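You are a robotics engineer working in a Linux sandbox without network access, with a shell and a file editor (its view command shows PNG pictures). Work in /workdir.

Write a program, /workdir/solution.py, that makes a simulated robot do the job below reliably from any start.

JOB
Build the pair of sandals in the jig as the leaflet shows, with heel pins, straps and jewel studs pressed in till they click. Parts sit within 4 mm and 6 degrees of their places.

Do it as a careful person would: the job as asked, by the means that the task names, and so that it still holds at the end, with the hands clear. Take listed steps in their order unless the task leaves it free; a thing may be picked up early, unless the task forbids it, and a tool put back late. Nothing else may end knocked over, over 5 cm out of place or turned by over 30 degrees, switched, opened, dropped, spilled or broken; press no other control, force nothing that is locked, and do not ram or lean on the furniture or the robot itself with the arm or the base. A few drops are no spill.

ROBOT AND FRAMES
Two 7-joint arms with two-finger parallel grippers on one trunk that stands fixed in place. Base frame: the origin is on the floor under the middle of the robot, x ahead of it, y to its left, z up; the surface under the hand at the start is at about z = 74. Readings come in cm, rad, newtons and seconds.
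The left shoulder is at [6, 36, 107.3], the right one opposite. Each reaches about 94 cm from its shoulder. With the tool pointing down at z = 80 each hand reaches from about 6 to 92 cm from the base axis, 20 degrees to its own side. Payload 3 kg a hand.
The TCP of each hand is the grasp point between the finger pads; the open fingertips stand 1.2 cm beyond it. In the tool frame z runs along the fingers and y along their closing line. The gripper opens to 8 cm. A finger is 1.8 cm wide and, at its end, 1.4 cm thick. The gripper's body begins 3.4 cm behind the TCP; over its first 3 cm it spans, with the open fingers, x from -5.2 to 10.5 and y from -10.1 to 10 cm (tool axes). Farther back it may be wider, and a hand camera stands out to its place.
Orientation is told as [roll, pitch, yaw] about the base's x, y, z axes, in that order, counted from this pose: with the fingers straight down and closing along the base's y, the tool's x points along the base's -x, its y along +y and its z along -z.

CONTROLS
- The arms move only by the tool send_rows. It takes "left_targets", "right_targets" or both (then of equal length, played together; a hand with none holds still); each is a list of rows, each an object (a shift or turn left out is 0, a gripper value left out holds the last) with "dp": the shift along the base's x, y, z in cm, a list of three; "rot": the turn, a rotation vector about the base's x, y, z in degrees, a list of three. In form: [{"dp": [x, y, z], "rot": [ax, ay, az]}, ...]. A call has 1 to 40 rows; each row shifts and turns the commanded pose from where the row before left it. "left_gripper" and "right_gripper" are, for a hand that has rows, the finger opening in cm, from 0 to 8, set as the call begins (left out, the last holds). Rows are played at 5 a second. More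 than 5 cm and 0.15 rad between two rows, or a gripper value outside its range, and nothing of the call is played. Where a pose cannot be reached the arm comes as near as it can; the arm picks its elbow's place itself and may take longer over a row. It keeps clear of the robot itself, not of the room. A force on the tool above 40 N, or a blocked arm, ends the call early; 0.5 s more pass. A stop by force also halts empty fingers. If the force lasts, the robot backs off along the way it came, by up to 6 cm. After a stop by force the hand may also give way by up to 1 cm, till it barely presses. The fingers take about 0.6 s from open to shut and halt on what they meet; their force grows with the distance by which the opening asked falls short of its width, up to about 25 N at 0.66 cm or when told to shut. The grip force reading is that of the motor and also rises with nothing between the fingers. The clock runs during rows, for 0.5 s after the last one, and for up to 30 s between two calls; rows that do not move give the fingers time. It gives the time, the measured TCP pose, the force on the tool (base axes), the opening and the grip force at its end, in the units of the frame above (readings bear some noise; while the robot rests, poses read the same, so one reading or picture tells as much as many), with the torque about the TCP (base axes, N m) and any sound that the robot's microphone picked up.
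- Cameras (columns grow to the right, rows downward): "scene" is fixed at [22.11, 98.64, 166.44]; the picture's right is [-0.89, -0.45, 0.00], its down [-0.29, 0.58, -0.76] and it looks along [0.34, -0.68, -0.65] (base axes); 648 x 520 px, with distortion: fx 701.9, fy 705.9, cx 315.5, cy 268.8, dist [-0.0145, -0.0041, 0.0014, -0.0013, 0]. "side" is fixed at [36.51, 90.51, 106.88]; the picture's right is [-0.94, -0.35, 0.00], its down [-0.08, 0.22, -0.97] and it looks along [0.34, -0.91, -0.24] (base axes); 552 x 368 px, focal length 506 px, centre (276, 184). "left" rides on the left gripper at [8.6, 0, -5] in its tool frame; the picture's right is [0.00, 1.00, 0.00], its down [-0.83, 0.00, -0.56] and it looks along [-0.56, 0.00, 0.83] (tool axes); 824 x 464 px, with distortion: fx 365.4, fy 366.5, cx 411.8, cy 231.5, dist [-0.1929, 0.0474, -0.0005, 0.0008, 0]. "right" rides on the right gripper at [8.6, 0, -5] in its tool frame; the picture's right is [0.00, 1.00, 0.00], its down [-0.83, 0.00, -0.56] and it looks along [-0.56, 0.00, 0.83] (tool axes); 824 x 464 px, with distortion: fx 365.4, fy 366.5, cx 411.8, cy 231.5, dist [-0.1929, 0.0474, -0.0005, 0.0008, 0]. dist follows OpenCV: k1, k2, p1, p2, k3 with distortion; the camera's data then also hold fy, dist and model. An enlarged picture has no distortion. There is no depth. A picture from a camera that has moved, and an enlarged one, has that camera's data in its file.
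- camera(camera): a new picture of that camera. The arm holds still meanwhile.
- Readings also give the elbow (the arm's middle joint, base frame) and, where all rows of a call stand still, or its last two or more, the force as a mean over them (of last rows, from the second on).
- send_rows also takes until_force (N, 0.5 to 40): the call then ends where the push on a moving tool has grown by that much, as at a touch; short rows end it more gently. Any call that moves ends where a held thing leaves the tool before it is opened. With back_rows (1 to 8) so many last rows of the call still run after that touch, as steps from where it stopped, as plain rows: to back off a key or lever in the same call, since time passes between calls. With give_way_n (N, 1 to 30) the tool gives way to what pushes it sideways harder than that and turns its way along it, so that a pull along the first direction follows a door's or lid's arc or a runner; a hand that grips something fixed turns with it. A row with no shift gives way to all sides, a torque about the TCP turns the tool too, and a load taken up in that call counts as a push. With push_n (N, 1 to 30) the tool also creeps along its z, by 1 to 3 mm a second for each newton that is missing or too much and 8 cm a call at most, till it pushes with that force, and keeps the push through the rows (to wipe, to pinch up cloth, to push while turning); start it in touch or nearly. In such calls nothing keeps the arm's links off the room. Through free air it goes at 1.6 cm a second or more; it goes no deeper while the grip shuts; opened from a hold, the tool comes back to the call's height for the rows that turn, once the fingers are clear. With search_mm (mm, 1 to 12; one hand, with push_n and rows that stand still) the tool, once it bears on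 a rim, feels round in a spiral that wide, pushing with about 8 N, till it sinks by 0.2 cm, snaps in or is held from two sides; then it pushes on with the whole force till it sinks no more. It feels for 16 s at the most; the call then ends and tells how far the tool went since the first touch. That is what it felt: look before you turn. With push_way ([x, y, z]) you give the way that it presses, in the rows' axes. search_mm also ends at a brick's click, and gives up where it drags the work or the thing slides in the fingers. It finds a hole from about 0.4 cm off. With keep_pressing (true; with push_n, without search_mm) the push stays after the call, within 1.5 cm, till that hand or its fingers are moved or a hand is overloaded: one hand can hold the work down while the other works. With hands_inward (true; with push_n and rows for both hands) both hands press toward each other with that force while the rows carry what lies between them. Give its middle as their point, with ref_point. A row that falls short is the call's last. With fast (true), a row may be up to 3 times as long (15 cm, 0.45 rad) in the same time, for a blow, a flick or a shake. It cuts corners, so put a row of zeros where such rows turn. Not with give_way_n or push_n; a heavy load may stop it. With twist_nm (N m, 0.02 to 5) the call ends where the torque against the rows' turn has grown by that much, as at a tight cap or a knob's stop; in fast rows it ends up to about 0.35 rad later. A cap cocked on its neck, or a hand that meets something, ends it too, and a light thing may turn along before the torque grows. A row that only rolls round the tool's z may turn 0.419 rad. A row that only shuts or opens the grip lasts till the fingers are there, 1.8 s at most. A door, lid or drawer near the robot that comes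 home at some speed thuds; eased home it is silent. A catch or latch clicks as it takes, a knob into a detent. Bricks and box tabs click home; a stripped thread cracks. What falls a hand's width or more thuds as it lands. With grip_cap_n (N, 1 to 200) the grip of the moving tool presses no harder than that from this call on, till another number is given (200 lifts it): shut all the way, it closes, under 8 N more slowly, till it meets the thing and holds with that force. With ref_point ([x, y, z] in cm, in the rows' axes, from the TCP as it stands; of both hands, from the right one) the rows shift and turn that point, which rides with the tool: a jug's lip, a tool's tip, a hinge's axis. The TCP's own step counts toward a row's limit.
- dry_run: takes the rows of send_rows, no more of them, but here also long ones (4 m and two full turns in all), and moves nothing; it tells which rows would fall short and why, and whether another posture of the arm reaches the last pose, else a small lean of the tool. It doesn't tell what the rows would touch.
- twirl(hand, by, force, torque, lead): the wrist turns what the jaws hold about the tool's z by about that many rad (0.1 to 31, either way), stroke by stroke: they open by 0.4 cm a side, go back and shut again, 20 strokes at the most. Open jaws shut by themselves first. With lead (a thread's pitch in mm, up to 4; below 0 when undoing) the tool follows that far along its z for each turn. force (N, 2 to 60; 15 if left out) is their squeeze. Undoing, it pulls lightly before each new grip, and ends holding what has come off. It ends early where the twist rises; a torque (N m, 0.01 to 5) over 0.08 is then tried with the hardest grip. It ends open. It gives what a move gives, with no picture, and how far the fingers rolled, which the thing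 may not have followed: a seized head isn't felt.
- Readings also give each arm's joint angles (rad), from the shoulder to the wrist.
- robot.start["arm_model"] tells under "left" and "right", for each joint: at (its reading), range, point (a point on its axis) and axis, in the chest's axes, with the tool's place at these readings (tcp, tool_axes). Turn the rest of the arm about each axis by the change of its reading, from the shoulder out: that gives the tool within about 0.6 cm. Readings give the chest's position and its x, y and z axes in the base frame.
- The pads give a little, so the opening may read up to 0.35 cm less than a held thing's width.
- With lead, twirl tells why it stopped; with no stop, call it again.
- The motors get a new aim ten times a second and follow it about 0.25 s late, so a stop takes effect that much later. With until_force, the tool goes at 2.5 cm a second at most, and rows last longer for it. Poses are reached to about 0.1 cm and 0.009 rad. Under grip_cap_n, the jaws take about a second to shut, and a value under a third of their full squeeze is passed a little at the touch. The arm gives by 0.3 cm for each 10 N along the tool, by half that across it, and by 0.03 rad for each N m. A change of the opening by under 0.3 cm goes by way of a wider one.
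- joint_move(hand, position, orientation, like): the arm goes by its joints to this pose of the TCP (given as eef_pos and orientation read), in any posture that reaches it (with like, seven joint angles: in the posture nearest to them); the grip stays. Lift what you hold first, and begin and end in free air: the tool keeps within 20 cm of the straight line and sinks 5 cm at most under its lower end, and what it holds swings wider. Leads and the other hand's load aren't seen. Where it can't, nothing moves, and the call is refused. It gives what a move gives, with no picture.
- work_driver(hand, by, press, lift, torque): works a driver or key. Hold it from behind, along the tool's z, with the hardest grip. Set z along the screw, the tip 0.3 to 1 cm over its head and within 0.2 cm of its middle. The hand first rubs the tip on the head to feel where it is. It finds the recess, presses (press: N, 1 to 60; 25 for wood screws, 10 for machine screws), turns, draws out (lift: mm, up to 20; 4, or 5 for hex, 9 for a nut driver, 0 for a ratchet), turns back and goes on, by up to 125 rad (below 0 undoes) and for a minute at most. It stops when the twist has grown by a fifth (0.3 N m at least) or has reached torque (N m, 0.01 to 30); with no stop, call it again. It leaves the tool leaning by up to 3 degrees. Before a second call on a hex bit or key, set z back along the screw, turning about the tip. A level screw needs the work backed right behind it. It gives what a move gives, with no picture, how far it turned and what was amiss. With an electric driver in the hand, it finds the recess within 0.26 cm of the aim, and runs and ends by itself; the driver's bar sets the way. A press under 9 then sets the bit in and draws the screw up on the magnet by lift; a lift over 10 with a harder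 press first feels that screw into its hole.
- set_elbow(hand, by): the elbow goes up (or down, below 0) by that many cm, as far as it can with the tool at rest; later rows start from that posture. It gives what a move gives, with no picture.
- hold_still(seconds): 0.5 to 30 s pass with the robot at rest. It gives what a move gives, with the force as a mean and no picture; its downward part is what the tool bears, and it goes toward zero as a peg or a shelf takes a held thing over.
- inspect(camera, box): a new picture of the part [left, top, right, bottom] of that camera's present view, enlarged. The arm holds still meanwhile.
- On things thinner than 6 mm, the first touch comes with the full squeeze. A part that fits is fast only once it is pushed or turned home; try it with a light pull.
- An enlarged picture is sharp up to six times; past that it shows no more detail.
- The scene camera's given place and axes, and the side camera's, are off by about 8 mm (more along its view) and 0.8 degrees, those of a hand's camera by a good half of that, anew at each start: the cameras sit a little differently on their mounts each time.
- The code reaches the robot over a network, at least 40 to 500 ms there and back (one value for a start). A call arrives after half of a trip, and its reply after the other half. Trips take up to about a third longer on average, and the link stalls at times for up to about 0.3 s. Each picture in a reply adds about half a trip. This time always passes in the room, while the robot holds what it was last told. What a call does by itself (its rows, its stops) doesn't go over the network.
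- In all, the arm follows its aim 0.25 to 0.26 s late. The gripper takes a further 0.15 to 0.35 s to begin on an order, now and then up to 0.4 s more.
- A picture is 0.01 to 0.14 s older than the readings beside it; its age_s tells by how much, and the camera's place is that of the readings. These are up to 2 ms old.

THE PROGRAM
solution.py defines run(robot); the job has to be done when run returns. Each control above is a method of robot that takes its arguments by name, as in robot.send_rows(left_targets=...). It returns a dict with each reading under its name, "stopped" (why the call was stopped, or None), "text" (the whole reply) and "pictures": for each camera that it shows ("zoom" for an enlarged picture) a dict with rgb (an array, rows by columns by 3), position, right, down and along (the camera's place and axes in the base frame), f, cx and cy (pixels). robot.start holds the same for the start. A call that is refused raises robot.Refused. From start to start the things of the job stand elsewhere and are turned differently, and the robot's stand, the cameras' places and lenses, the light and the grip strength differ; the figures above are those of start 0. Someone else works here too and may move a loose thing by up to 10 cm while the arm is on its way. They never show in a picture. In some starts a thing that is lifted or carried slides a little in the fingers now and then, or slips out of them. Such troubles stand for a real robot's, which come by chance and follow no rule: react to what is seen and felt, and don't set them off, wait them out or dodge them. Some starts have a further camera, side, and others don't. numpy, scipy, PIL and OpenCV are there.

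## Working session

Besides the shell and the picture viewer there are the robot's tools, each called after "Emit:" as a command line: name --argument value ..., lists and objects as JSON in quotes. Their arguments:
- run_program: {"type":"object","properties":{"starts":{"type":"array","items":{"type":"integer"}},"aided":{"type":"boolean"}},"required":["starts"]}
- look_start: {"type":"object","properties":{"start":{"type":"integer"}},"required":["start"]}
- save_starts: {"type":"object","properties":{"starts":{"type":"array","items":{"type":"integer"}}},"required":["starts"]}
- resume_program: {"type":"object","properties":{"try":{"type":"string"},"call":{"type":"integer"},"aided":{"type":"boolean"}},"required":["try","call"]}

Start 0 reads:
time_s: 0.0
left_eef_pos: [47.85, 22.43, 104.26]
left_orientation: [0.0, 0.0, 0.0]
left_wrist_force: [0.7, 0.5, 0.0]
left_ft_torque: [0.02, -0.02, 0.0]
left_opening: 8.01
left_gripper_force: 0.1
left_joint angles: [0.176, -0.291, 0.133, 2.463, 0.047, 0.969, 0.278]
left_elbow: [4.32, 35.15, 139.99]
right_eef_pos: [52.98, -27.76, 102.82]
right_orientation: [0.0, 0.0, 0.0]
right_wrist_force: [0.3, -0.6, 1.0]
right_ft_torque: [-0.03, -0.02, -0.02]
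right_opening: 8.0
right_gripper_force: 0.0
right_joint angles: [0.091, -0.159, 0.08, 2.368, 0.016, 0.932, 0.161]
right_elbow: [8.79, -35.47, 139.79]
chest position: [0.01, -0.01, 107.3]
chest axes: [[1.0, 0.0004, 0.0], [-0.0004, 1.0, 0.0], [0.0, 0.0, 1.0]]
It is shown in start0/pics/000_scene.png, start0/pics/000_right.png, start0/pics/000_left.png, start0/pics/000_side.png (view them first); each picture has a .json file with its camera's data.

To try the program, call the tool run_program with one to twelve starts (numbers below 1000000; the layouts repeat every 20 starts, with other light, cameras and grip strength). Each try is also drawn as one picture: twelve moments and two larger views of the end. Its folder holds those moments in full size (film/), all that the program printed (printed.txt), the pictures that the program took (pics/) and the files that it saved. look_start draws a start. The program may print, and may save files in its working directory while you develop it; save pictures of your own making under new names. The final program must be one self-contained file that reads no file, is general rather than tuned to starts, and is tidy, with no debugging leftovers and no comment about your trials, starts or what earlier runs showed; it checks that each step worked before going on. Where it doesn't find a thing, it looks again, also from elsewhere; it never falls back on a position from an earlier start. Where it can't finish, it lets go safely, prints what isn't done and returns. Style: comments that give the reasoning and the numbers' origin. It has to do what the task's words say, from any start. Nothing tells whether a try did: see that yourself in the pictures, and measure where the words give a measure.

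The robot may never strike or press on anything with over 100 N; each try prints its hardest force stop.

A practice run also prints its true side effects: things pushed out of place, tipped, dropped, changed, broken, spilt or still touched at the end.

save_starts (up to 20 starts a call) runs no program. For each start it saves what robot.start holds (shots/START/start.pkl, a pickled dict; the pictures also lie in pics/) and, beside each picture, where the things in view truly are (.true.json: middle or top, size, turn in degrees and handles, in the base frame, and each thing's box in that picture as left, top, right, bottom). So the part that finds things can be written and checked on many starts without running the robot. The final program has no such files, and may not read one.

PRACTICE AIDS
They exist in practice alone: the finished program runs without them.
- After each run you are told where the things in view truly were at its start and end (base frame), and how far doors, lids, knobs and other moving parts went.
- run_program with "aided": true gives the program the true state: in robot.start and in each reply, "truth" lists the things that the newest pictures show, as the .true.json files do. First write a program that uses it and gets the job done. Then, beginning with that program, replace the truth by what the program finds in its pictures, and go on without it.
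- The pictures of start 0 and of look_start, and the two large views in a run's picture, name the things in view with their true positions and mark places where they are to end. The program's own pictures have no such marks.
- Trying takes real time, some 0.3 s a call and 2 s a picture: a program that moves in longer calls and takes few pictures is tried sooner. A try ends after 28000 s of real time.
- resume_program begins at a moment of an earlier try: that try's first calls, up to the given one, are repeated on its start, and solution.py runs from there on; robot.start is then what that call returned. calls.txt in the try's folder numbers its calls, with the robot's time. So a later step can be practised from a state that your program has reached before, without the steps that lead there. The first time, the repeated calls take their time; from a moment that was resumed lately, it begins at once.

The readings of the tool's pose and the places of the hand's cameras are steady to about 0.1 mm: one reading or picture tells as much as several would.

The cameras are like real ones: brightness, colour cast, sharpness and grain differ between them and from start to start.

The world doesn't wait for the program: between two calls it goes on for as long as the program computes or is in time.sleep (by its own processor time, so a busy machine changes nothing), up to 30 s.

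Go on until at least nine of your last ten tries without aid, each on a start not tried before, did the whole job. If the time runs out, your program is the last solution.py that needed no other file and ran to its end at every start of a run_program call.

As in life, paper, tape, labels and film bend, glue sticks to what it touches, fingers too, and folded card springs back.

```bash
cd /workdir; ls -laR . | head -50; nproc; free -g; python3 -V; python3 -c "import numpy, scipy, cv2, PIL; print(numpy.__version__, scipy.__version__, cv2.__version__, PIL.__version__)"
```

```text
.:
total 16
drwxr-xr-x  4 agent agent 4096 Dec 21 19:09 .
drwxr-xr-x 22 root  root  4096 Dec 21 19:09 ..
drwxr-xr-x  2 agent agent 4096 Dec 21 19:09 pics
drwxr-xr-x  3 agent agent 4096 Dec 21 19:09 start0

./pics:
total 8
drwxr-xr-x 2 agent agent 4096 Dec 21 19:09 .
drwxr-xr-x 4 agent agent 4096 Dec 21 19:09 ..

./start0:
total 12
drwxr-xr-x 3 agent agent 4096 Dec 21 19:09 .
drwxr-xr-x 4 agent agent 4096 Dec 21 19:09 ..
drwxr-xr-x 2 agent agent 4096 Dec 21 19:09 pics

./start0/pics:
total 1732
drwxr-xr-x 2 agent agent   4096 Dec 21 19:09 .
drwxr-xr-x 3 agent agent   4096 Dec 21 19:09 ..
-rw-r--r-- 1 agent agent    270 Jan  1  1970 000_left.json
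-rw-r--r-- 1 agent agent 461699 Jan  1  1970 000_left.png
-rw-r--r-- 1 agent agent    272 Jan  1  1970 000_right.json
-rw-r--r-- 1 agent agent 484968 Jan  1  1970 000_right.png
-rw-r--r-- 1 agent agent    276 Jan  1  1970 000_scene.json
-rw-r--r-- 1 agent agent 484332 Jan  1  1970 000_scene.png
-rw-r--r-- 1 agent agent    197 Jan  1  1970 000_side.json
-rw-r--r-- 1 agent agent 308254 Jan  1  1970 000_side.png
2
               total        used        free      shared  buff/cache   available
Mem:               3           0           3           0           0           3
Swap:              0           0           0
Python 3.13.15
2.3.5 1.16.1 4.12.0 12.3.0
```

View /workdir/start0/pics/000_scene.png

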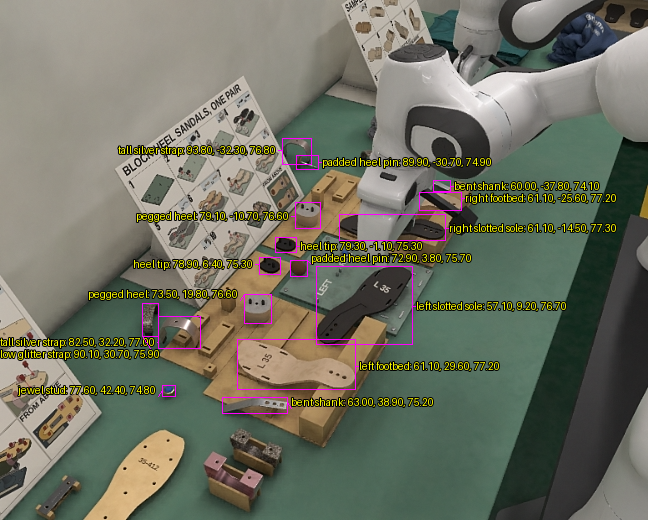

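View /workdir/start0/pics/000_right.png

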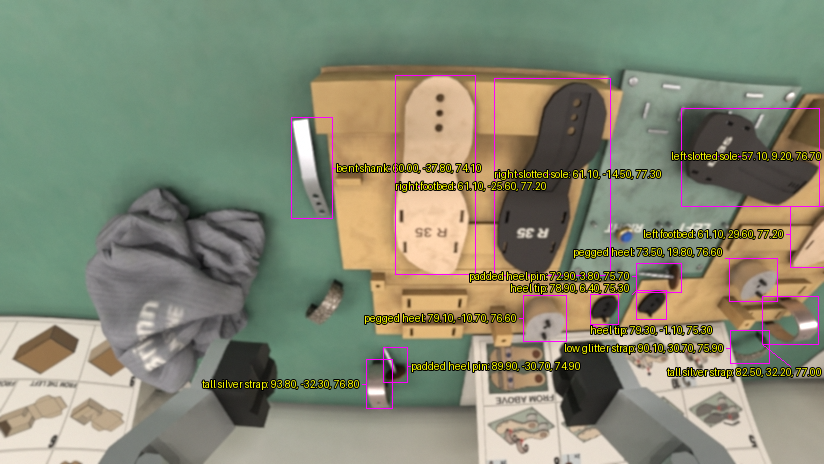

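View /workdir/start0/pics/000_left.png

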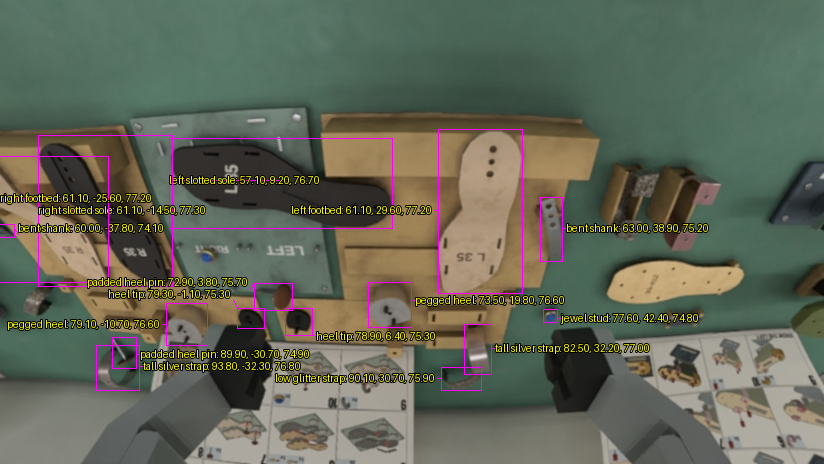

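View /workdir/start0/pics/000_side.png

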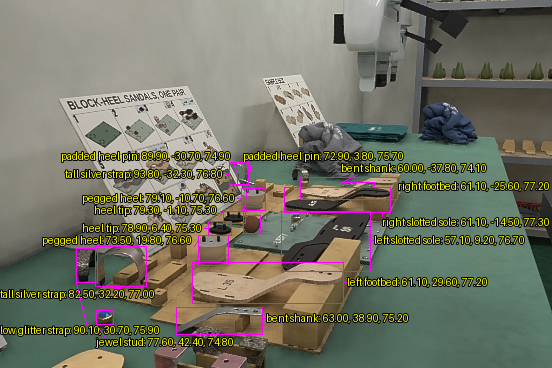

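Emit:
save_starts --starts '[0,1,2,3,4,5,6,7,8,9,10,11,12,13,14,15,16,17,18,19]'

```text
shots/0: start.pkl, pics/000_scene.true.json, pics/000_right.true.json, pics/000_left.true.json, pics/000_side.true.json
shots/1: start.pkl, pics/000_scene.true.json, pics/000_right.true.json, pics/000_left.true.json, pics/000_side.true.json
shots/2: start.pkl, pics/000_scene.true.json, pics/000_right.true.json, pics/000_left.true.json, pics/000_side.true.json
shots/3: start.pkl, pics/000_scene.true.json, pics/000_right.true.json, pics/000_left.true.json, pics/000_side.true.json
shots/4: start.pkl, pics/000_scene.true.json, pics/000_right.true.json, pics/000_left.true.json, pics/000_side.true.json
shots/5: start.pkl, pics/000_scene.true.json, pics/000_right.true.json, pics/000_left.true.json, pics/000_side.true.json
shots/6: start.pkl, pics/000_scene.true.json, pics/000_right.true.json, pics/000_left.true.json, pics/000_side.true.json
shots/7: start.pkl, pics/000_scene.true.json, pics/000_right.true.json, pics/000_left.true.json, pics/000_side.true.json
shots/8: start.pkl, pics/000_scene.true.json, pics/000_right.true.json, pics/000_left.true.json, pics/000_side.true.json
shots/9: start.pkl, pics/000_scene.true.json, pics/000_right.true.json, pics/000_left.true.json, pics/000_side.true.json
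shots/10: start.pkl, pics/000_scene.true.json, pics/000_right.true.json, pics/000_left.true.json, pics/000_side.true.json
shots/11: start.pkl, pics/000_scene.true.json, pics/000_right.true.json, pics/000_left.true.json, pics/000_side.true.json
shots/12: start.pkl, pics/000_scene.true.json, pics/000_right.true.json, pics/000_left.true.json, pics/000_side.true.json
shots/13: start.pkl, pics/000_scene.true.json, pics/000_right.true.json, pics/000_left.true.json, pics/000_side.true.json
shots/14: start.pkl, pics/000_scene.true.json, pics/000_right.true.json, pics/000_left.true.json, pics/000_side.true.json
shots/15: start.pkl, pics/000_scene.true.json, pics/000_right.true.json, pics/000_left.true.json, pics/000_side.true.json
shots/16: start.pkl, pics/000_scene.true.json, pics/000_right.true.json, pics/000_left.true.json, pics/000_side.true.json
shots/17: start.pkl, pics/000_scene.true.json, pics/000_right.true.json, pics/000_left.true.json, pics/000_side.true.json
shots/18: start.pkl, pics/000_scene.true.json, pics/000_right.true.json, pics/000_left.true.json, pics/000_side.true.json
shots/19: start.pkl, pics/000_scene.true.json, pics/000_right.true.json, pics/000_left.true.json, pics/000_side.true.json
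```

```bash
cd /workdir; cat start0/pics/*.json; ls -R shots | head -40; pip list 2>/dev/null
```

```text
{"position": [39.25, 22.38, 109.33], "right": [-0.0, 1.0, 0.0008], "down": [0.8264, -0.0004, 0.5631], "along": [0.5631, 0.0007, -0.8264], "f": 365.4, "cx": 411.8, "cy": 231.5, "fy": 366.5, "dist": [-0.1929, 0.0474, -0.0005, 0.0008, 0], "model": "radial", "age_s": 0.022}{"position": [44.38, -27.6, 107.81], "right": [0.0003, 1.0, 0.0007], "down": [0.8266, -0.0006, 0.5628], "along": [0.5628, 0.0004, -0.8266], "f": 365.4, "cx": 411.8, "cy": 231.5, "fy": 366.5, "dist": [-0.1929, 0.0474, -0.0005, 0.0008, 0], "model": "radial", "age_s": 0.036}{"position": [22.11, 98.64, 166.44], "right": [-0.8936, -0.4489, 0.0], "down": [-0.2933, 0.5838, -0.757], "along": [0.3399, -0.6765, -0.6534], "f": 701.9, "cx": 315.5, "cy": 268.8, "fy": 705.9, "dist": [-0.0145, -0.0041, 0.0014, -0.0013, 0], "model": "radial", "age_s": 0.029}{"position": [36.51, 90.51, 106.88], "right": [-0.9377, -0.3475, 0.0], "down": [-0.0832, 0.2246, -0.9709], "along": [0.3374, -0.9104, -0.2395], "f": 505.5, "cx": 276.0, "cy": 184.0, "age_s": 0.033}shots:
0
1
10
11
12
13
14
15
16
17
18
19
2
3
4
5
6
7
8
9

shots/0:
pics
start.pkl

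shots/0/pics:
000_left.json
000_left.png
000_left.true.json
000_right.json
000_right.png
000_right.true.json
000_scene.json
000_scene.png
000_scene.true.json
000_side.json
000_side.png
000_side.true.json
```

```bash
cd /workdir; cat shots/0/pics/000_scene.true.json; echo; python3 -c "
import pickle
d=pickle.load(open('shots/0/start.pkl','rb'))
for k,v in d.items():
    if k!='pictures': print(k, ':', v)
    else:
        for c,p in v.items(): print(c, {a:(b if a!='rgb' else b.shape) for a,b in p.items()})
"
```

```text
{"time_s": 0.0, "things": [{"name": "heel tip", "centre": [78.9, 6.4, 75.3], "size": [4.0, 3.6, 1.8], "yaw": -14.0, "tilt": 0, "foot_top_z": [74.4, 76.2], "box": [259, 257, 280, 274]}, {"name": "pegged heel", "centre": [73.5, 19.8, 76.6], "size": [4.7, 5.1, 4.4], "yaw": 22.0, "tilt": 0, "foot_top_z": [74.4, 78.8], "box": [244, 294, 271, 323]}, {"name": "left slotted sole", "centre": [57.1, 9.2, 76.7], "size": [22.6, 7.8, 4.6], "yaw": -105.0, "tilt": 20, "foot_top_z": [70.5, 82.8], "box": [316, 266, 412, 344]}, {"name": "bent shank", "centre": [63.0, 38.9, 75.2], "size": [10.3, 1.5, 3.4], "yaw": 22.0, "tilt": 5, "foot_top_z": [73.0, 77.4], "box": [222, 397, 287, 413]}, {"name": "left footbed", "centre": [61.1, 29.6, 77.2], "size": [22.6, 7.7, 4.5], "yaw": 0.0, "tilt": 0, "foot_top_z": [75.0, 79.5], "box": [237, 339, 355, 389]}, {"name": "heel tip", "centre": [79.3, -1.1, 75.3], "size": [4.0, 3.6, 1.8], "yaw": 2.0, "tilt": 0, "foot_top_z": [74.4, 76.2], "box": [275, 237, 296, 252]}, {"name": "pegged heel", "centre": [79.1, -10.7, 76.6], "size": [4.7, 5.1, 4.4], "yaw": 2.0, "tilt": 0, "foot_top_z": [74.4, 78.8], "box": [295, 202, 320, 228]}, {"name": "right slotted sole", "centre": [61.1, -14.5, 77.3], "size": [22.6, 7.8, 4.6], "yaw": 0.0, "tilt": 0, "foot_top_z":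 [75.0, 79.6], "box": [339, 214, 445, 240]}, {"name": "bent shank", "centre": [60.0, -37.8, 74.1], "size": [10.3, 1.5, 3.4], "yaw": -174.0, "tilt": 18, "foot_top_z": [70.9, 77.3], "box": [433, 180, 450, 191]}, {"name": "right footbed", "centre": [61.1, -25.6, 77.2], "size": [22.6, 7.7, 4.5], "yaw": 0.0, "tilt": 0, "foot_top_z": [75.0, 79.5], "box": [419, 192, 461, 210]}, {"name": "padded heel pin", "centre": [72.9, 3.8, 75.7], "size": [3.4, 3.4, 5.2], "yaw": -174.0, "tilt": 71, "foot_top_z": [73.3, 78.2], "box": [290, 260, 307, 276]}, {"name": "tall silver strap", "centre": [82.5, 32.2, 77.0], "size": [2.4, 7.0, 5.5], "yaw": -75.0, "tilt": 4, "foot_top_z": [74.0, 80.0], "box": [158, 316, 200, 348]}, {"name": "low glitter strap", "centre": [90.1, 30.7, 75.9], "size": [1.8, 6.2, 3.8], "yaw": 28.0, "tilt": 0, "foot_top_z": [74.0, 77.8], "box": [142, 303, 158, 336]}, {"name": "jewel stud", "centre": [77.6, 42.4, 74.8], "size": [2.0, 2.0, 1.6], "yaw": -3.0, "tilt": 0, "foot_top_z": [74.0, 75.6], "box": [162, 385, 175, 396]}, {"name": "padded heel pin", "centre": [89.9, -30.7, 74.9], "size": [3.4, 3.4, 5.2], "yaw": 37.0, "tilt": 71, "foot_top_z": [72.4, 77.5], "box": [296, 155, 318, 169]}, {"name": "tall silver strap", "centre": [93.8, -32.3, 76.8], "size": [2.4, 7.0, 5.5], "yaw": 97.0, "tilt": 0, "foot_top_z": [74.0, 79.5], "box": [282, 138, 311, 164]}]}
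stopped : None
text : time_s: 0.0
left_eef_pos: [47.85, 22.43, 104.26]
left_orientation: [0.0, 0.0, 0.0]
left_wrist_force: [0.7, 0.5, 0.0]
left_ft_torque: [0.02, -0.02, 0.0]
left_opening: 8.01
left_gripper_force: 0.1
left_joint angles: [0.176, -0.291, 0.133, 2.463, 0.047, 0.969, 0.278]
left_elbow: [4.32, 35.15, 139.99]
right_eef_pos: [52.98, -27.76, 102.82]
right_orientation: [0.0, 0.0, 0.0]
right_wrist_force: [0.3, -0.6, 1.0]
right_ft_torque: [-0.03, -0.02, -0.02]
right_opening: 8.0
right_gripper_force: 0.0
right_joint angles: [0.091, -0.159, 0.08, 2.368, 0.016, 0.932, 0.161]
right_elbow: [8.79, -35.47, 139.79]
chest position: [0.01, -0.01, 107.3]
chest axes: [[1.0, 0.0004, 0.0], [-0.0004, 1.0, 0.0], [0.0, 0.0, 1.0]]
time_s : 0.0
left_eef_pos : [47.85, 22.43, 104.26]
left_orientation : [0.0, 0.0, 0.0]
left_wrist_force : [0.7, 0.5, 0.0]
left_ft_torque : [0.02, -0.02, 0.0]
left_opening : 8.01
left_gripper_force : 0.1
left_joint angles : [0.176, -0.291, 0.133, 2.463, 0.047, 0.969, 0.278]
left_elbow : [4.32, 35.15, 139.99]
right_eef_pos : [52.98, -27.76, 102.82]
right_orientation : [0.0, 0.0, 0.0]
right_wrist_force : [0.3, -0.6, 1.0]
right_ft_torque : [-0.03, -0.02, -0.02]
right_opening : 8.0
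right_gripper_force : 0.0
right_joint angles : [0.091, -0.159, 0.08, 2.368, 0.016, 0.932, 0.161]
right_elbow : [8.79, -35.47, 139.79]
chest position : [0.01, -0.01, 107.3]
chest axes : [[1.0, 0.0004, 0.0], [-0.0004, 1.0, 0.0], [0.0, 0.0, 1.0]]
scene {'position': array([ 22.11,  98.64, 166.44]), 'right': array([-0.8936, -0.4489,  0.    ]), 'down': array([-0.2933,  0.5838, -0.757 ]), 'along': array([ 0.3399, -0.6765, -0.6534]), 'f': 701.9, 'cx': 315.5, 'cy': 268.8, 'fy': 705.9, 'dist': array([-0.0145, -0.0041,  0.0014, -0.0013,  0.    ]), 'model': 'radial', 'age_s': 0.029, 'rgb': (520, 648, 3)}
right {'position': array([ 44.38, -27.6 , 107.81]), 'right': array([3.e-04, 1.e+00, 7.e-04]), 'down': array([ 8.266e-01, -6.000e-04,  5.628e-01]), 'along': array([ 5.628e-01,  4.000e-04, -8.266e-01]), 'f': 365.4, 'cx': 411.8, 'cy': 231.5, 'fy': 366.5, 'dist': array([-0.1929,  0.0474, -0.0005,  0.0008,  0.    ]), 'model': 'radial', 'age_s': 0.036, 'rgb': (464, 824, 3)}
left {'position': array([ 39.25,  22.38, 109.33]), 'right': array([-0.e+00,  1.e+00,  8.e-04]), 'down': array([ 8.264e-01, -4.000e-04,  5.631e-01]), 'along': array([ 5.631e-01,  7.000e-04, -8.264e-01]), 'f': 365.4, 'cx': 411.8, 'cy': 231.5, 'fy': 366.5, 'dist': array([-0.1929,  0.0474, -0.0005,  0.0008,  0.    ]), 'model': 'radial', 'age_s': 0.022, 'rgb': (464, 824, 3)}
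side {'position': array([ 36.51,  90.51, 106.88]), 'right': array([-0.9377, -0.3475,  0.    ]), 'down': array([-0.0832,  0.2246, -0.9709]), 'along': array([ 0.3374, -0.9104, -0.2395]), 'f': 505.5, 'cx': 276.0, 'cy': 184.0, 'age_s': 0.033, 'rgb': (368, 552, 3)}
arm_model : {'left': {'at': [0.1768, -0.29199, 0.13265, 2.46283, 0.04625, 0.96883, 0.27803], 'range': [[-2.86234, 2.86234], [-1.72788, 1.72788], [-2.86234, 2.86234], [0.10472, 3.03687], [-2.86234, 2.86234], [-0.57596, 3.12414], [-3.64774, 2.07694]], 'point': [[6.0, 36.0, 0.0], [6.0, 36.0, 0.0], [-2.96, 37.6, 30.26], [4.56, 35.15, 32.62], [39.38, 24.82, 17.67], [39.38, 24.82, 17.67], [47.85, 22.41, 6.97]], 'axis': [[0.0, 0.0, -1.0], [0.1759, 0.9844, 0.0], [0.2834, -0.0506, -0.9577], [0.299, 0.9535, 0.0381], [-0.7927, 0.226, 0.5662], [0.2742, 0.9617, 0.0], [-0.0001, 0.0001, 1.0]], 'slides': [False, False, False, False, False, False, False], 'tcp': [47.85, 22.41, -3.03], 'tool_axes': [[-1.0, -0.0004, -0.0001], [-0.0004, 1.0, -0.0001], [0.0001, -0.0001, -1.0]]}, 'right': {'at': [0.09128, -0.1597, 0.08063, 2.36876, 0.01588, 0.93218, 0.16092], 'range': [[-2.86234, 2.86234], [-1.72788, 1.72788], [-2.86234, 2.86234], [0.10472, 3.03687], [-2.86234, 2.86234], [-0.57596, 3.12414], [-3.64774, 2.07694]], 'point': [[6.0, -36.0, 0.0], [6.0, -36.0, 0.0], [1.0, -36.46, 31.2], [9.02, -35.06, 32.51], [44.28, -29.19, 16.23], [44.28, -29.19, 16.23], [52.97, -27.78, 5.53]], 'axis': [[0.0, 0.0, 1.0], [-0.0911, 0.9958, 0.0], [-0.1583, -0.0145, 0.9873], [-0.1699, 0.9854, -0.0128], [0.7924, 0.1289, -0.5962], [-0.1605, 0.987, 0.0], [-0.0001, 0.0, -1.0]], 'slides': [False, False, False, False, False, False, False], 'tcp': [52.97, -27.78, -4.47], 'tool_axes': [[-1.0, -0.0003, 0.0001], [-0.0003, 1.0, 0.0], [-0.0001, 0.0, -1.0]]}}
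```

Emit:
look_start --start 1

```text
time_s: 0.0
left_eef_pos: [58.89, 13.42, 98.89]
left_orientation: [0.0, 0.0, 0.0]
left_wrist_force: [-1.0, -0.8, 0.3]
left_ft_torque: [0.01, 0.01, 0.02]
left_opening: 7.98
left_gripper_force: 0.1
left_joint angles: [0.318, 0.173, 0.089, 2.07, -0.019, 0.899, 0.419]
left_elbow: [18.73, 30.9, 136.93]
right_eef_pos: [47.33, -23.16, 108.2]
right_orientation: [0.0, 0.0, 0.0]
right_wrist_force: [-0.2, 0.1, -0.3]
right_ft_torque: [-0.04, 0.0, -0.02]
right_opening: 7.99
right_gripper_force: 0.0
right_joint angles: [0.161, -0.36, 0.133, 2.419, 0.052, 1.079, 0.258]
right_elbow: [2.47, -35.57, 139.8]
chest position: [-0.01, -0.01, 107.31]
chest axes: [[1.0, 0.0004, 0.0], [-0.0004, 1.0, 0.0], [0.0, 0.0, 1.0]]
pictures: runs/002_start1/pics/000_scene.png, runs/002_start1/pics/000_right.png, runs/002_start1/pics/000_left.png, runs/002_start1/pics/000_side.png
```

View /workdir/runs/002_start1/pics/000_scene.png

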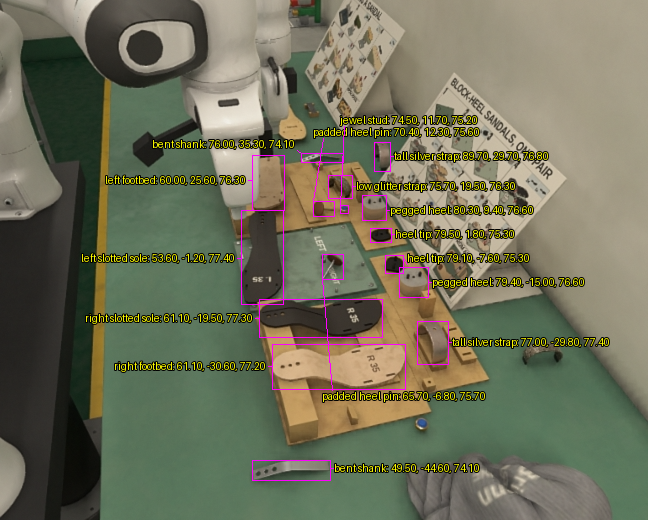

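View /workdir/runs/002_start1/pics/000_right.png

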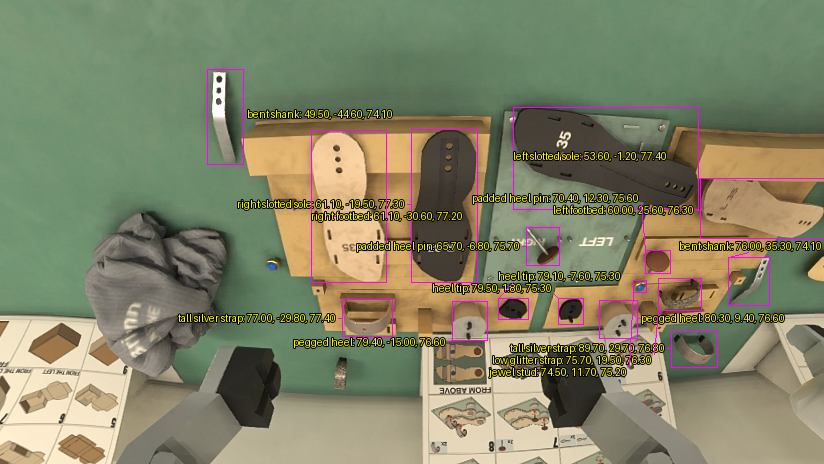

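```bash
cd /workdir; mkdir -p tools view; cat > tools/truth.py <<'E'
import json,glob,sys
for s in sys.argv[1:]:
    seen={}
    for f in sorted(glob.glob(f'shots/{s}/pics/*.true.json')):
        for t in json.load(open(f))['things']:
            seen[(t['name'],tuple(t['centre']))]=t
    print('== start',s,len(seen))
    for k in sorted(seen):
        t=seen[k]; print('  %-22s'%t['name'],t['centre'],t['size'],'yaw',t['yaw'],'tilt',t['tilt'],{a:b for a,b in t.items() if a not in('name','centre','size','yaw','tilt','box','foot_top_z')})
E
python3 tools/truth.py 0 1 2 3 4 5 6 7 8 9
```

```text
== start 0 16
  bent shank             [60.0, -37.8, 74.1] [10.3, 1.5, 3.4] yaw -174.0 tilt 18 {}
  bent shank             [63.0, 38.9, 75.2] [10.3, 1.5, 3.4] yaw 22.0 tilt 5 {}
  heel tip               [78.9, 6.4, 75.3] [4.0, 3.6, 1.8] yaw -14.0 tilt 0 {}
  heel tip               [79.3, -1.1, 75.3] [4.0, 3.6, 1.8] yaw 2.0 tilt 0 {}
  jewel stud             [77.6, 42.4, 74.8] [2.0, 2.0, 1.6] yaw -3.0 tilt 0 {}
  left footbed           [61.1, 29.6, 77.2] [22.6, 7.7, 4.5] yaw 0.0 tilt 0 {}
  left slotted sole      [57.1, 9.2, 76.7] [22.6, 7.8, 4.6] yaw -105.0 tilt 20 {}
  low glitter strap      [90.1, 30.7, 75.9] [1.8, 6.2, 3.8] yaw 28.0 tilt 0 {}
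  padded heel pin        [72.9, 3.8, 75.7] [3.4, 3.4, 5.2] yaw -174.0 tilt 71 {}
  padded heel pin        [89.9, -30.7, 74.9] [3.4, 3.4, 5.2] yaw 37.0 tilt 71 {}
  pegged heel            [73.5, 19.8, 76.6] [4.7, 5.1, 4.4] yaw 22.0 tilt 0 {}
  pegged heel            [79.1, -10.7, 76.6] [4.7, 5.1, 4.4] yaw 2.0 tilt 0 {}
  right footbed          [61.1, -25.6, 77.2] [22.6, 7.7, 4.5] yaw 0.0 tilt 0 {}
  right slotted sole     [61.1, -14.5, 77.3] [22.6, 7.8, 4.6] yaw 0.0 tilt 0 {}
  tall silver strap      [82.5, 32.2, 77.0] [2.4, 7.0, 5.5] yaw -75.0 tilt 4 {}
  tall silver strap      [93.8, -32.3, 76.8] [2.4, 7.0, 5.5] yaw 97.0 tilt 0 {}
== start 1 16
  bent shank             [49.5, -44.6, 74.1] [10.3, 1.5, 3.4] yaw -7.0 tilt 18 {}
  bent shank             [76.0, 35.3, 74.1] [10.3, 1.5, 3.4] yaw -4.0 tilt 18 {}
  heel tip               [79.1, -7.6, 75.3] [4.0, 3.6, 1.8] yaw -120.0 tilt 0 {}
  heel tip               [79.5, 1.8, 75.3] [4.0, 3.6, 1.8] yaw 4.0 tilt 0 {}
  jewel stud             [74.5, 11.7, 75.2] [2.0, 2.0, 1.6] yaw -112.0 tilt 0 {}
  left footbed           [60.0, 25.6, 76.3] [22.6, 7.7, 4.5] yaw -102.0 tilt 11 {}
  left slotted sole      [53.6, -1.2, 77.4] [22.6, 7.8, 4.6] yaw -102.0 tilt 0 {}
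  low glitter strap      [75.7, 19.5, 76.3] [1.8, 6.2, 3.8] yaw 25.0 tilt 0 {}
  padded heel pin        [65.7, -6.8, 75.7] [3.4, 3.4, 5.2] yaw 134.0 tilt 71 {}
  padded heel pin        [70.4, 12.3, 75.6] [3.4, 3.4, 5.2] yaw -72.0 tilt 64 {}
  pegged heel            [79.4, -15.0, 76.6] [4.7, 5.1, 4.4] yaw 0.0 tilt 0 {}
  pegged heel            [80.3, 9.4, 76.6] [4.7, 5.1, 4.4] yaw -1.0 tilt 0 {}
  right footbed          [61.1, -30.6, 77.2] [22.6, 7.7, 4.5] yaw 0.0 tilt 0 {}
  right slotted sole     [61.1, -19.5, 77.3] [22.6, 7.8, 4.6] yaw 0.0 tilt 0 {}
  tall silver strap      [77.0, -29.8, 77.4] [2.4, 7.0, 5.5] yaw 0.0 tilt 0 {}
  tall silver strap      [89.7, 29.7, 76.8] [2.4, 7.0, 5.5] yaw -7.0 tilt 0 {}
== start 2 16
  bent shank             [49.1, -31.7, 77.0] [10.3, 1.5, 3.4] yaw -133.0 tilt 18 {}
  bent shank             [80.2, 47.4, 74.7] [10.3, 1.5, 3.4] yaw 138.0 tilt 90 {}
  heel tip               [78.2, 9.0, 75.3] [4.0, 3.6, 1.8] yaw 26.0 tilt 0 {}
  heel tip               [78.5, -4.9, 75.3] [4.0, 3.6, 1.8] yaw 124.0 tilt 0 {}
  jewel stud             [73.1, 34.7, 75.3] [2.0, 2.0, 1.6] yaw 57.0 tilt 148 {}
  left footbed           [61.1, 34.6, 77.2] [22.6, 7.7, 4.5] yaw 0.0 tilt 0 {}
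  left slotted sole      [61.1, 23.5, 77.3] [22.6, 7.8, 4.6] yaw 0.0 tilt 0 {}
  low glitter strap      [69.7, 7.1, 76.7] [1.8, 6.2, 3.8] yaw 38.0 tilt 0 {}
  padded heel pin        [64.8, -12.8, 75.7] [3.4, 3.4, 5.2] yaw -62.0 tilt 79 {}
  padded heel pin        [85.0, 34.0, 75.2] [3.4, 3.4, 5.2] yaw 170.0 tilt 76 {}
  pegged heel            [79.6, 21.4, 76.6] [4.7, 5.1, 4.4] yaw -6.0 tilt 0 {}
  pegged heel            [81.8, -31.4, 76.2] [4.7, 5.1, 4.4] yaw 66.0 tilt 0 {}
  right footbed          [61.1, -20.6, 77.2] [22.6, 7.7, 4.5] yaw 0.0 tilt 0 {}
  right slotted sole     [58.0, 2.4, 76.7] [22.6, 7.8, 4.6] yaw 102.0 tilt 20 {}
  tall silver strap      [64.3, -30.5, 77.0] [2.4, 7.0, 5.5] yaw 134.0 tilt 4 {}
  tall silver strap      [81.2, 47.4, 76.8] [2.4, 7.0, 5.5] yaw -144.0 tilt 0 {}
== start 3 16
  bent shank             [55.8, -30.0, 74.1] [10.3, 1.5, 3.4] yaw 29.0 tilt 18 {}
  bent shank             [72.5, 37.6, 75.8] [10.3, 1.5, 3.4] yaw 77.0 tilt 148 {}
  heel tip               [79.5, 16.0, 75.3] [4.0, 3.6, 1.8] yaw 0.0 tilt 0 {}
  heel tip               [91.2, 36.7, 74.9] [4.0, 3.6, 1.8] yaw -87.0 tilt 0 {}
  jewel stud             [52.0, 51.2, 74.8] [2.0, 2.0, 1.6] yaw 23.0 tilt 0 {}
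  left footbed           [53.9, 12.5, 76.6] [22.6, 7.7, 4.5] yaw -44.0 tilt 21 {}
  left slotted sole      [61.1, 28.5, 77.3] [22.6, 7.8, 4.6] yaw 0.0 tilt 0 {}
  low glitter strap      [72.8, 53.2, 75.9] [1.8, 6.2, 3.8] yaw -103.0 tilt 0 {}
  padded heel pin        [71.9, 6.8, 75.4] [3.4, 3.4, 5.2] yaw 101.0 tilt 82 {}
  padded heel pin        [90.8, -17.1, 74.9] [3.4, 3.4, 5.2] yaw 97.0 tilt 71 {}
  pegged heel            [74.9, -31.6, 76.2] [4.7, 5.1, 4.4] yaw -51.0 tilt 0 {}
  pegged heel            [78.8, 24.3, 76.6] [4.7, 5.1, 4.4] yaw 6.0 tilt 0 {}
  right footbed          [61.1, -15.6, 77.2] [22.6, 7.7, 4.5] yaw 0.0 tilt 0 {}
  right slotted sole     [61.1, -4.5, 77.3] [22.6, 7.8, 4.6] yaw 0.0 tilt 0 {}
  tall silver strap      [66.5, 45.0, 77.2] [2.4, 7.0, 5.5] yaw -56.0 tilt 0 {}
  tall silver strap      [72.9, 14.7, 77.2] [2.4, 7.0, 5.5] yaw -140.0 tilt 7 {}
== start 4 16
  bent shank             [46.9, -21.0, 74.1] [10.3, 1.5, 3.4] yaw 85.0 tilt 18 {}
  bent shank             [73.4, 36.9, 74.3] [10.3, 1.5, 3.4] yaw 68.0 tilt 15 {}
  heel tip               [76.0, -7.1, 75.3] [4.0, 3.6, 1.8] yaw 31.0 tilt 0 {}
  heel tip               [78.5, 1.4, 75.3] [4.0, 3.6, 1.8] yaw 133.0 tilt 0 {}
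  jewel stud             [81.0, 29.7, 75.2] [2.0, 2.0, 1.6] yaw -2.0 tilt 0 {}
  left footbed           [61.1, 24.6, 77.2] [22.6, 7.7, 4.5] yaw 0.0 tilt 0 {}
  left slotted sole      [58.5, 1.1, 76.6] [22.6, 7.8, 4.6] yaw 160.0 tilt 14 {}
  low glitter strap      [79.8, 13.1, 76.3] [1.8, 6.2, 3.8] yaw 67.0 tilt 2 {}
  padded heel pin        [71.1, 15.6, 75.7] [3.4, 3.4, 5.2] yaw 45.0 tilt 79 {}
  padded heel pin        [83.5, -42.3, 74.9] [3.4, 3.4, 5.2] yaw 5.0 tilt 71 {}
  pegged heel            [62.8, 15.0, 76.6] [4.7, 5.1, 4.4] yaw -72.0 tilt 0 {}
  pegged heel            [79.2, -14.9, 76.6] [4.7, 5.1, 4.4] yaw 52.0 tilt 0 {}
  right footbed          [61.1, -30.6, 77.2] [22.6, 7.7, 4.5] yaw 0.0 tilt 0 {}
  right slotted sole     [61.1, -19.5, 77.3] [22.6, 7.8, 4.6] yaw 0.0 tilt 0 {}
  tall silver strap      [53.8, -12.2, 77.6] [2.4, 7.0, 5.5] yaw -102.0 tilt 0 {}
  tall silver strap      [59.6, 33.9, 77.0] [2.4, 7.0, 5.5] yaw 156.0 tilt 4 {}
== start 5 16
  bent shank             [52.0, -31.0, 77.1] [10.3, 1.5, 3.4] yaw -40.0 tilt 23 {}
  bent shank             [60.2, 48.9, 74.1] [10.3, 1.5, 3.4] yaw -168.0 tilt 18 {}
  heel tip               [79.6, 3.2, 75.3] [4.0, 3.6, 1.8] yaw 0.0 tilt 0 {}
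  heel tip               [94.2, 36.5, 74.9] [4.0, 3.6, 1.8] yaw 52.0 tilt 0 {}
  jewel stud             [64.9, 41.6, 75.2] [2.0, 2.0, 1.6] yaw 153.0 tilt 0 {}
  left footbed           [61.1, 34.6, 77.2] [22.6, 7.7, 4.5] yaw 0.0 tilt 0 {}
  left slotted sole      [61.1, 23.5, 77.3] [22.6, 7.8, 4.6] yaw 0.0 tilt 0 {}
  low glitter strap      [77.8, 10.3, 76.1] [1.8, 6.2, 3.8] yaw 9.0 tilt 4 {}
  padded heel pin        [78.9, -33.4, 74.9] [3.4, 3.4, 5.2] yaw -24.0 tilt 71 {}
  padded heel pin        [81.5, 46.1, 74.9] [3.4, 3.4, 5.2] yaw -147.0 tilt 71 {}
  pegged heel            [80.0, 19.6, 76.6] [4.7, 5.1, 4.4] yaw 3.0 tilt 0 {}
  pegged heel            [88.7, -28.0, 76.2] [4.7, 5.1, 4.4] yaw 43.0 tilt 0 {}
  right footbed          [61.1, -20.6, 77.2] [22.6, 7.7, 4.5] yaw 0.0 tilt 0 {}
  right slotted sole     [51.1, -1.2, 76.7] [22.6, 7.8, 4.6] yaw 20.0 tilt 23 {}
  tall silver strap      [56.5, 13.9, 77.6] [2.4, 7.0, 5.5] yaw -127.0 tilt 0 {}
  tall silver strap      [72.7, -10.8, 77.2] [2.4, 7.0, 5.5] yaw 27.0 tilt 0 {}
== start 6 16
  bent shank             [60.5, 46.9, 74.1] [10.3, 1.5, 3.4] yaw -8.0 tilt 18 {}
  bent shank             [69.2, -33.5, 74.1] [10.3, 1.5, 3.4] yaw -156.0 tilt 18 {}
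  heel tip               [79.6, -3.7, 75.3] [4.0, 3.6, 1.8] yaw -58.0 tilt 0 {}
  heel tip               [91.2, 39.9, 74.9] [4.0, 3.6, 1.8] yaw -161.0 tilt 0 {}
  jewel stud             [71.2, 11.7, 75.6] [2.0, 2.0, 1.6] yaw 41.0 tilt 0 {}
  left footbed           [61.1, 34.6, 77.2] [22.6, 7.7, 4.5] yaw 0.0 tilt 0 {}
  left slotted sole      [61.1, 23.5, 77.3] [22.6, 7.8, 4.6] yaw 0.0 tilt 0 {}
  low glitter strap      [59.9, 12.3, 76.7] [1.8, 6.2, 3.8] yaw 89.0 tilt 0 {}
  padded heel pin        [65.5, 4.3, 75.7] [3.4, 3.4, 5.2] yaw 45.0 tilt 71 {}
  padded heel pin        [73.5, 7.0, 75.4] [3.4, 3.4, 5.2] yaw 79.0 tilt 82 {}
  pegged heel            [77.2, 19.5, 76.6] [4.7, 5.1, 4.4] yaw 103.0 tilt 0 {}
  pegged heel            [82.8, -30.1, 76.2] [4.7, 5.1, 4.4] yaw -149.0 tilt 0 {}
  right footbed          [61.1, -20.6, 77.2] [22.6, 7.7, 4.5] yaw 0.0 tilt 0 {}
  right slotted sole     [46.2, 1.7, 76.2] [22.6, 7.8, 4.6] yaw 84.0 tilt 22 {}
  tall silver strap      [74.3, -10.8, 77.2] [2.4, 7.0, 5.5] yaw 64.0 tilt 0 {}
  tall silver strap      [81.6, 42.2, 77.0] [2.4, 7.0, 5.5] yaw 176.0 tilt 4 {}
== start 7 16
  bent shank             [54.8, -39.2, 74.3] [10.3, 1.5, 3.4] yaw -113.0 tilt 15 {}
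  bent shank             [55.8, 37.8, 77.5] [10.3, 1.5, 3.4] yaw 0.0 tilt 0 {}
  heel tip               [75.3, 14.4, 75.3] [4.0, 3.6, 1.8] yaw -24.0 tilt 0 {}
  heel tip               [80.4, 7.9, 75.3] [4.0, 3.6, 1.8] yaw 4.0 tilt 0 {}
  jewel stud             [67.0, 43.1, 74.8] [2.0, 2.0, 1.6] yaw 33.0 tilt 0 {}
  left footbed           [61.1, 29.6, 77.2] [22.6, 7.7, 4.5] yaw 0.0 tilt 0 {}
  left slotted sole      [48.1, 3.4, 76.4] [22.6, 7.8, 4.6] yaw -75.0 tilt 25 {}
  low glitter strap      [74.3, 6.9, 76.5] [1.8, 6.2, 3.8] yaw 166.0 tilt 4 {}
  padded heel pin        [71.9, -39.1, 74.9] [3.4, 3.4, 5.2] yaw 89.0 tilt 71 {}
  padded heel pin        [73.0, 20.7, 75.3] [3.4, 3.4, 5.2] yaw 151.0 tilt 71 {}
  pegged heel            [76.4, 41.1, 76.2] [4.7, 5.1, 4.4] yaw -139.0 tilt 0 {}
  pegged heel            [79.2, -12.1, 76.6] [4.7, 5.1, 4.4] yaw 1.0 tilt 0 {}
  right footbed          [61.1, -25.6, 77.2] [22.6, 7.7, 4.5] yaw 0.0 tilt 0 {}
  right slotted sole     [61.1, -14.5, 77.3] [22.6, 7.8, 4.6] yaw 0.0 tilt 0 {}
  tall silver strap      [91.6, 35.1, 76.8] [2.4, 7.0, 5.5] yaw 134.0 tilt 0 {}
  tall silver strap      [93.9, -28.5, 76.8] [2.4, 7.0, 5.5] yaw -25.0 tilt 0 {}
== start 8 16
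  bent shank             [56.2, 52.7, 74.1] [10.3, 1.5, 3.4] yaw -178.0 tilt 18 {}
  bent shank             [61.9, -29.7, 74.1] [10.3, 1.5, 3.4] yaw 32.0 tilt 18 {}
  heel tip               [77.3, 26.1, 75.3] [4.0, 3.6, 1.8] yaw 114.0 tilt 0 {}
  heel tip               [79.4, -20.2, 75.3] [4.0, 3.6, 1.8] yaw 20.0 tilt 0 {}
  jewel stud             [68.6, 18.6, 75.6] [2.0, 2.0, 1.6] yaw -91.0 tilt 0 {}
  left footbed           [61.1, 39.6, 77.2] [22.6, 7.7, 4.5] yaw 0.0 tilt 0 {}
  left slotted sole      [61.1, 28.5, 77.3] [22.6, 7.8, 4.6] yaw 0.0 tilt 0 {}
  low glitter strap      [87.4, 52.3, 75.9] [1.8, 6.2, 3.8] yaw -85.0 tilt 0 {}
  padded heel pin        [81.0, 43.9, 76.0] [3.4, 3.4, 5.2] yaw -135.0 tilt 87 {}
  padded heel pin        [83.7, -29.4, 74.9] [3.4, 3.4, 5.2] yaw 159.0 tilt 71 {}
  pegged heel            [78.4, -0.9, 76.6] [4.7, 5.1, 4.4] yaw 169.0 tilt 0 {}
  pegged heel            [88.2, 37.6, 76.2] [4.7, 5.1, 4.4] yaw 120.0 tilt 0 {}
  right footbed          [52.6, 13.1, 76.6] [22.6, 7.7, 4.5] yaw 2.0 tilt 22 {}
  right slotted sole     [61.1, -4.5, 77.3] [22.6, 7.8, 4.6] yaw 0.0 tilt 0 {}
  tall silver strap      [64.5, -19.7, 77.2] [2.4, 7.0, 5.5] yaw 8.0 tilt 0 {}
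  tall silver strap      [91.0, 45.7, 76.8] [2.4, 7.0, 5.5] yaw 111.0 tilt 0 {}
== start 9 16
  bent shank             [66.9, 48.6, 74.3] [10.3, 1.5, 3.4] yaw 78.0 tilt 15 {}
  bent shank             [85.2, -27.8, 74.1] [10.3, 1.5, 3.4] yaw 23.0 tilt 18 {}
  heel tip               [73.7, 26.0, 75.3] [4.0, 3.6, 1.8] yaw 72.0 tilt 0 {}
  heel tip               [79.5, 3.0, 75.3] [4.0, 3.6, 1.8] yaw 0.0 tilt 0 {}
  jewel stud             [89.9, 33.3, 74.8] [2.0, 2.0, 1.6] yaw 20.0 tilt 0 {}
  left footbed           [61.1, 34.6, 77.2] [22.6, 7.7, 4.5] yaw 0.0 tilt 0 {}
  left slotted sole      [59.4, 10.3, 76.6] [22.6, 7.8, 4.6] yaw 180.0 tilt 17 {}
  low glitter strap      [77.2, 31.2, 76.3] [1.8, 6.2, 3.8] yaw -97.0 tilt 0 {}
  padded heel pin        [66.3, 24.8, 75.9] [3.4, 3.4, 5.2] yaw 10.0 tilt 71 {}
  padded heel pin        [79.8, -11.4, 77.3] [3.4, 3.4, 5.2] yaw 0.0 tilt 0 {}
  pegged heel            [79.2, -4.5, 76.6] [4.7, 5.1, 4.4] yaw -110.0 tilt 0 {}
  pegged heel            [91.0, 40.0, 76.2] [4.7, 5.1, 4.4] yaw 78.0 tilt 0 {}
  right footbed          [61.1, -20.6, 77.2] [22.6, 7.7, 4.5] yaw 0.0 tilt 0 {}
  right slotted sole     [61.1, -9.5, 77.3] [22.6, 7.8, 4.6] yaw 0.0 tilt 0 {}
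  tall silver strap      [69.9, -32.9, 77.0] [2.4, 7.0, 5.5] yaw -21.0 tilt 4 {}
  tall silver strap      [82.5, 48.3, 76.8] [2.4, 7.0, 5.5] yaw 44.0 tilt 0 {}
```

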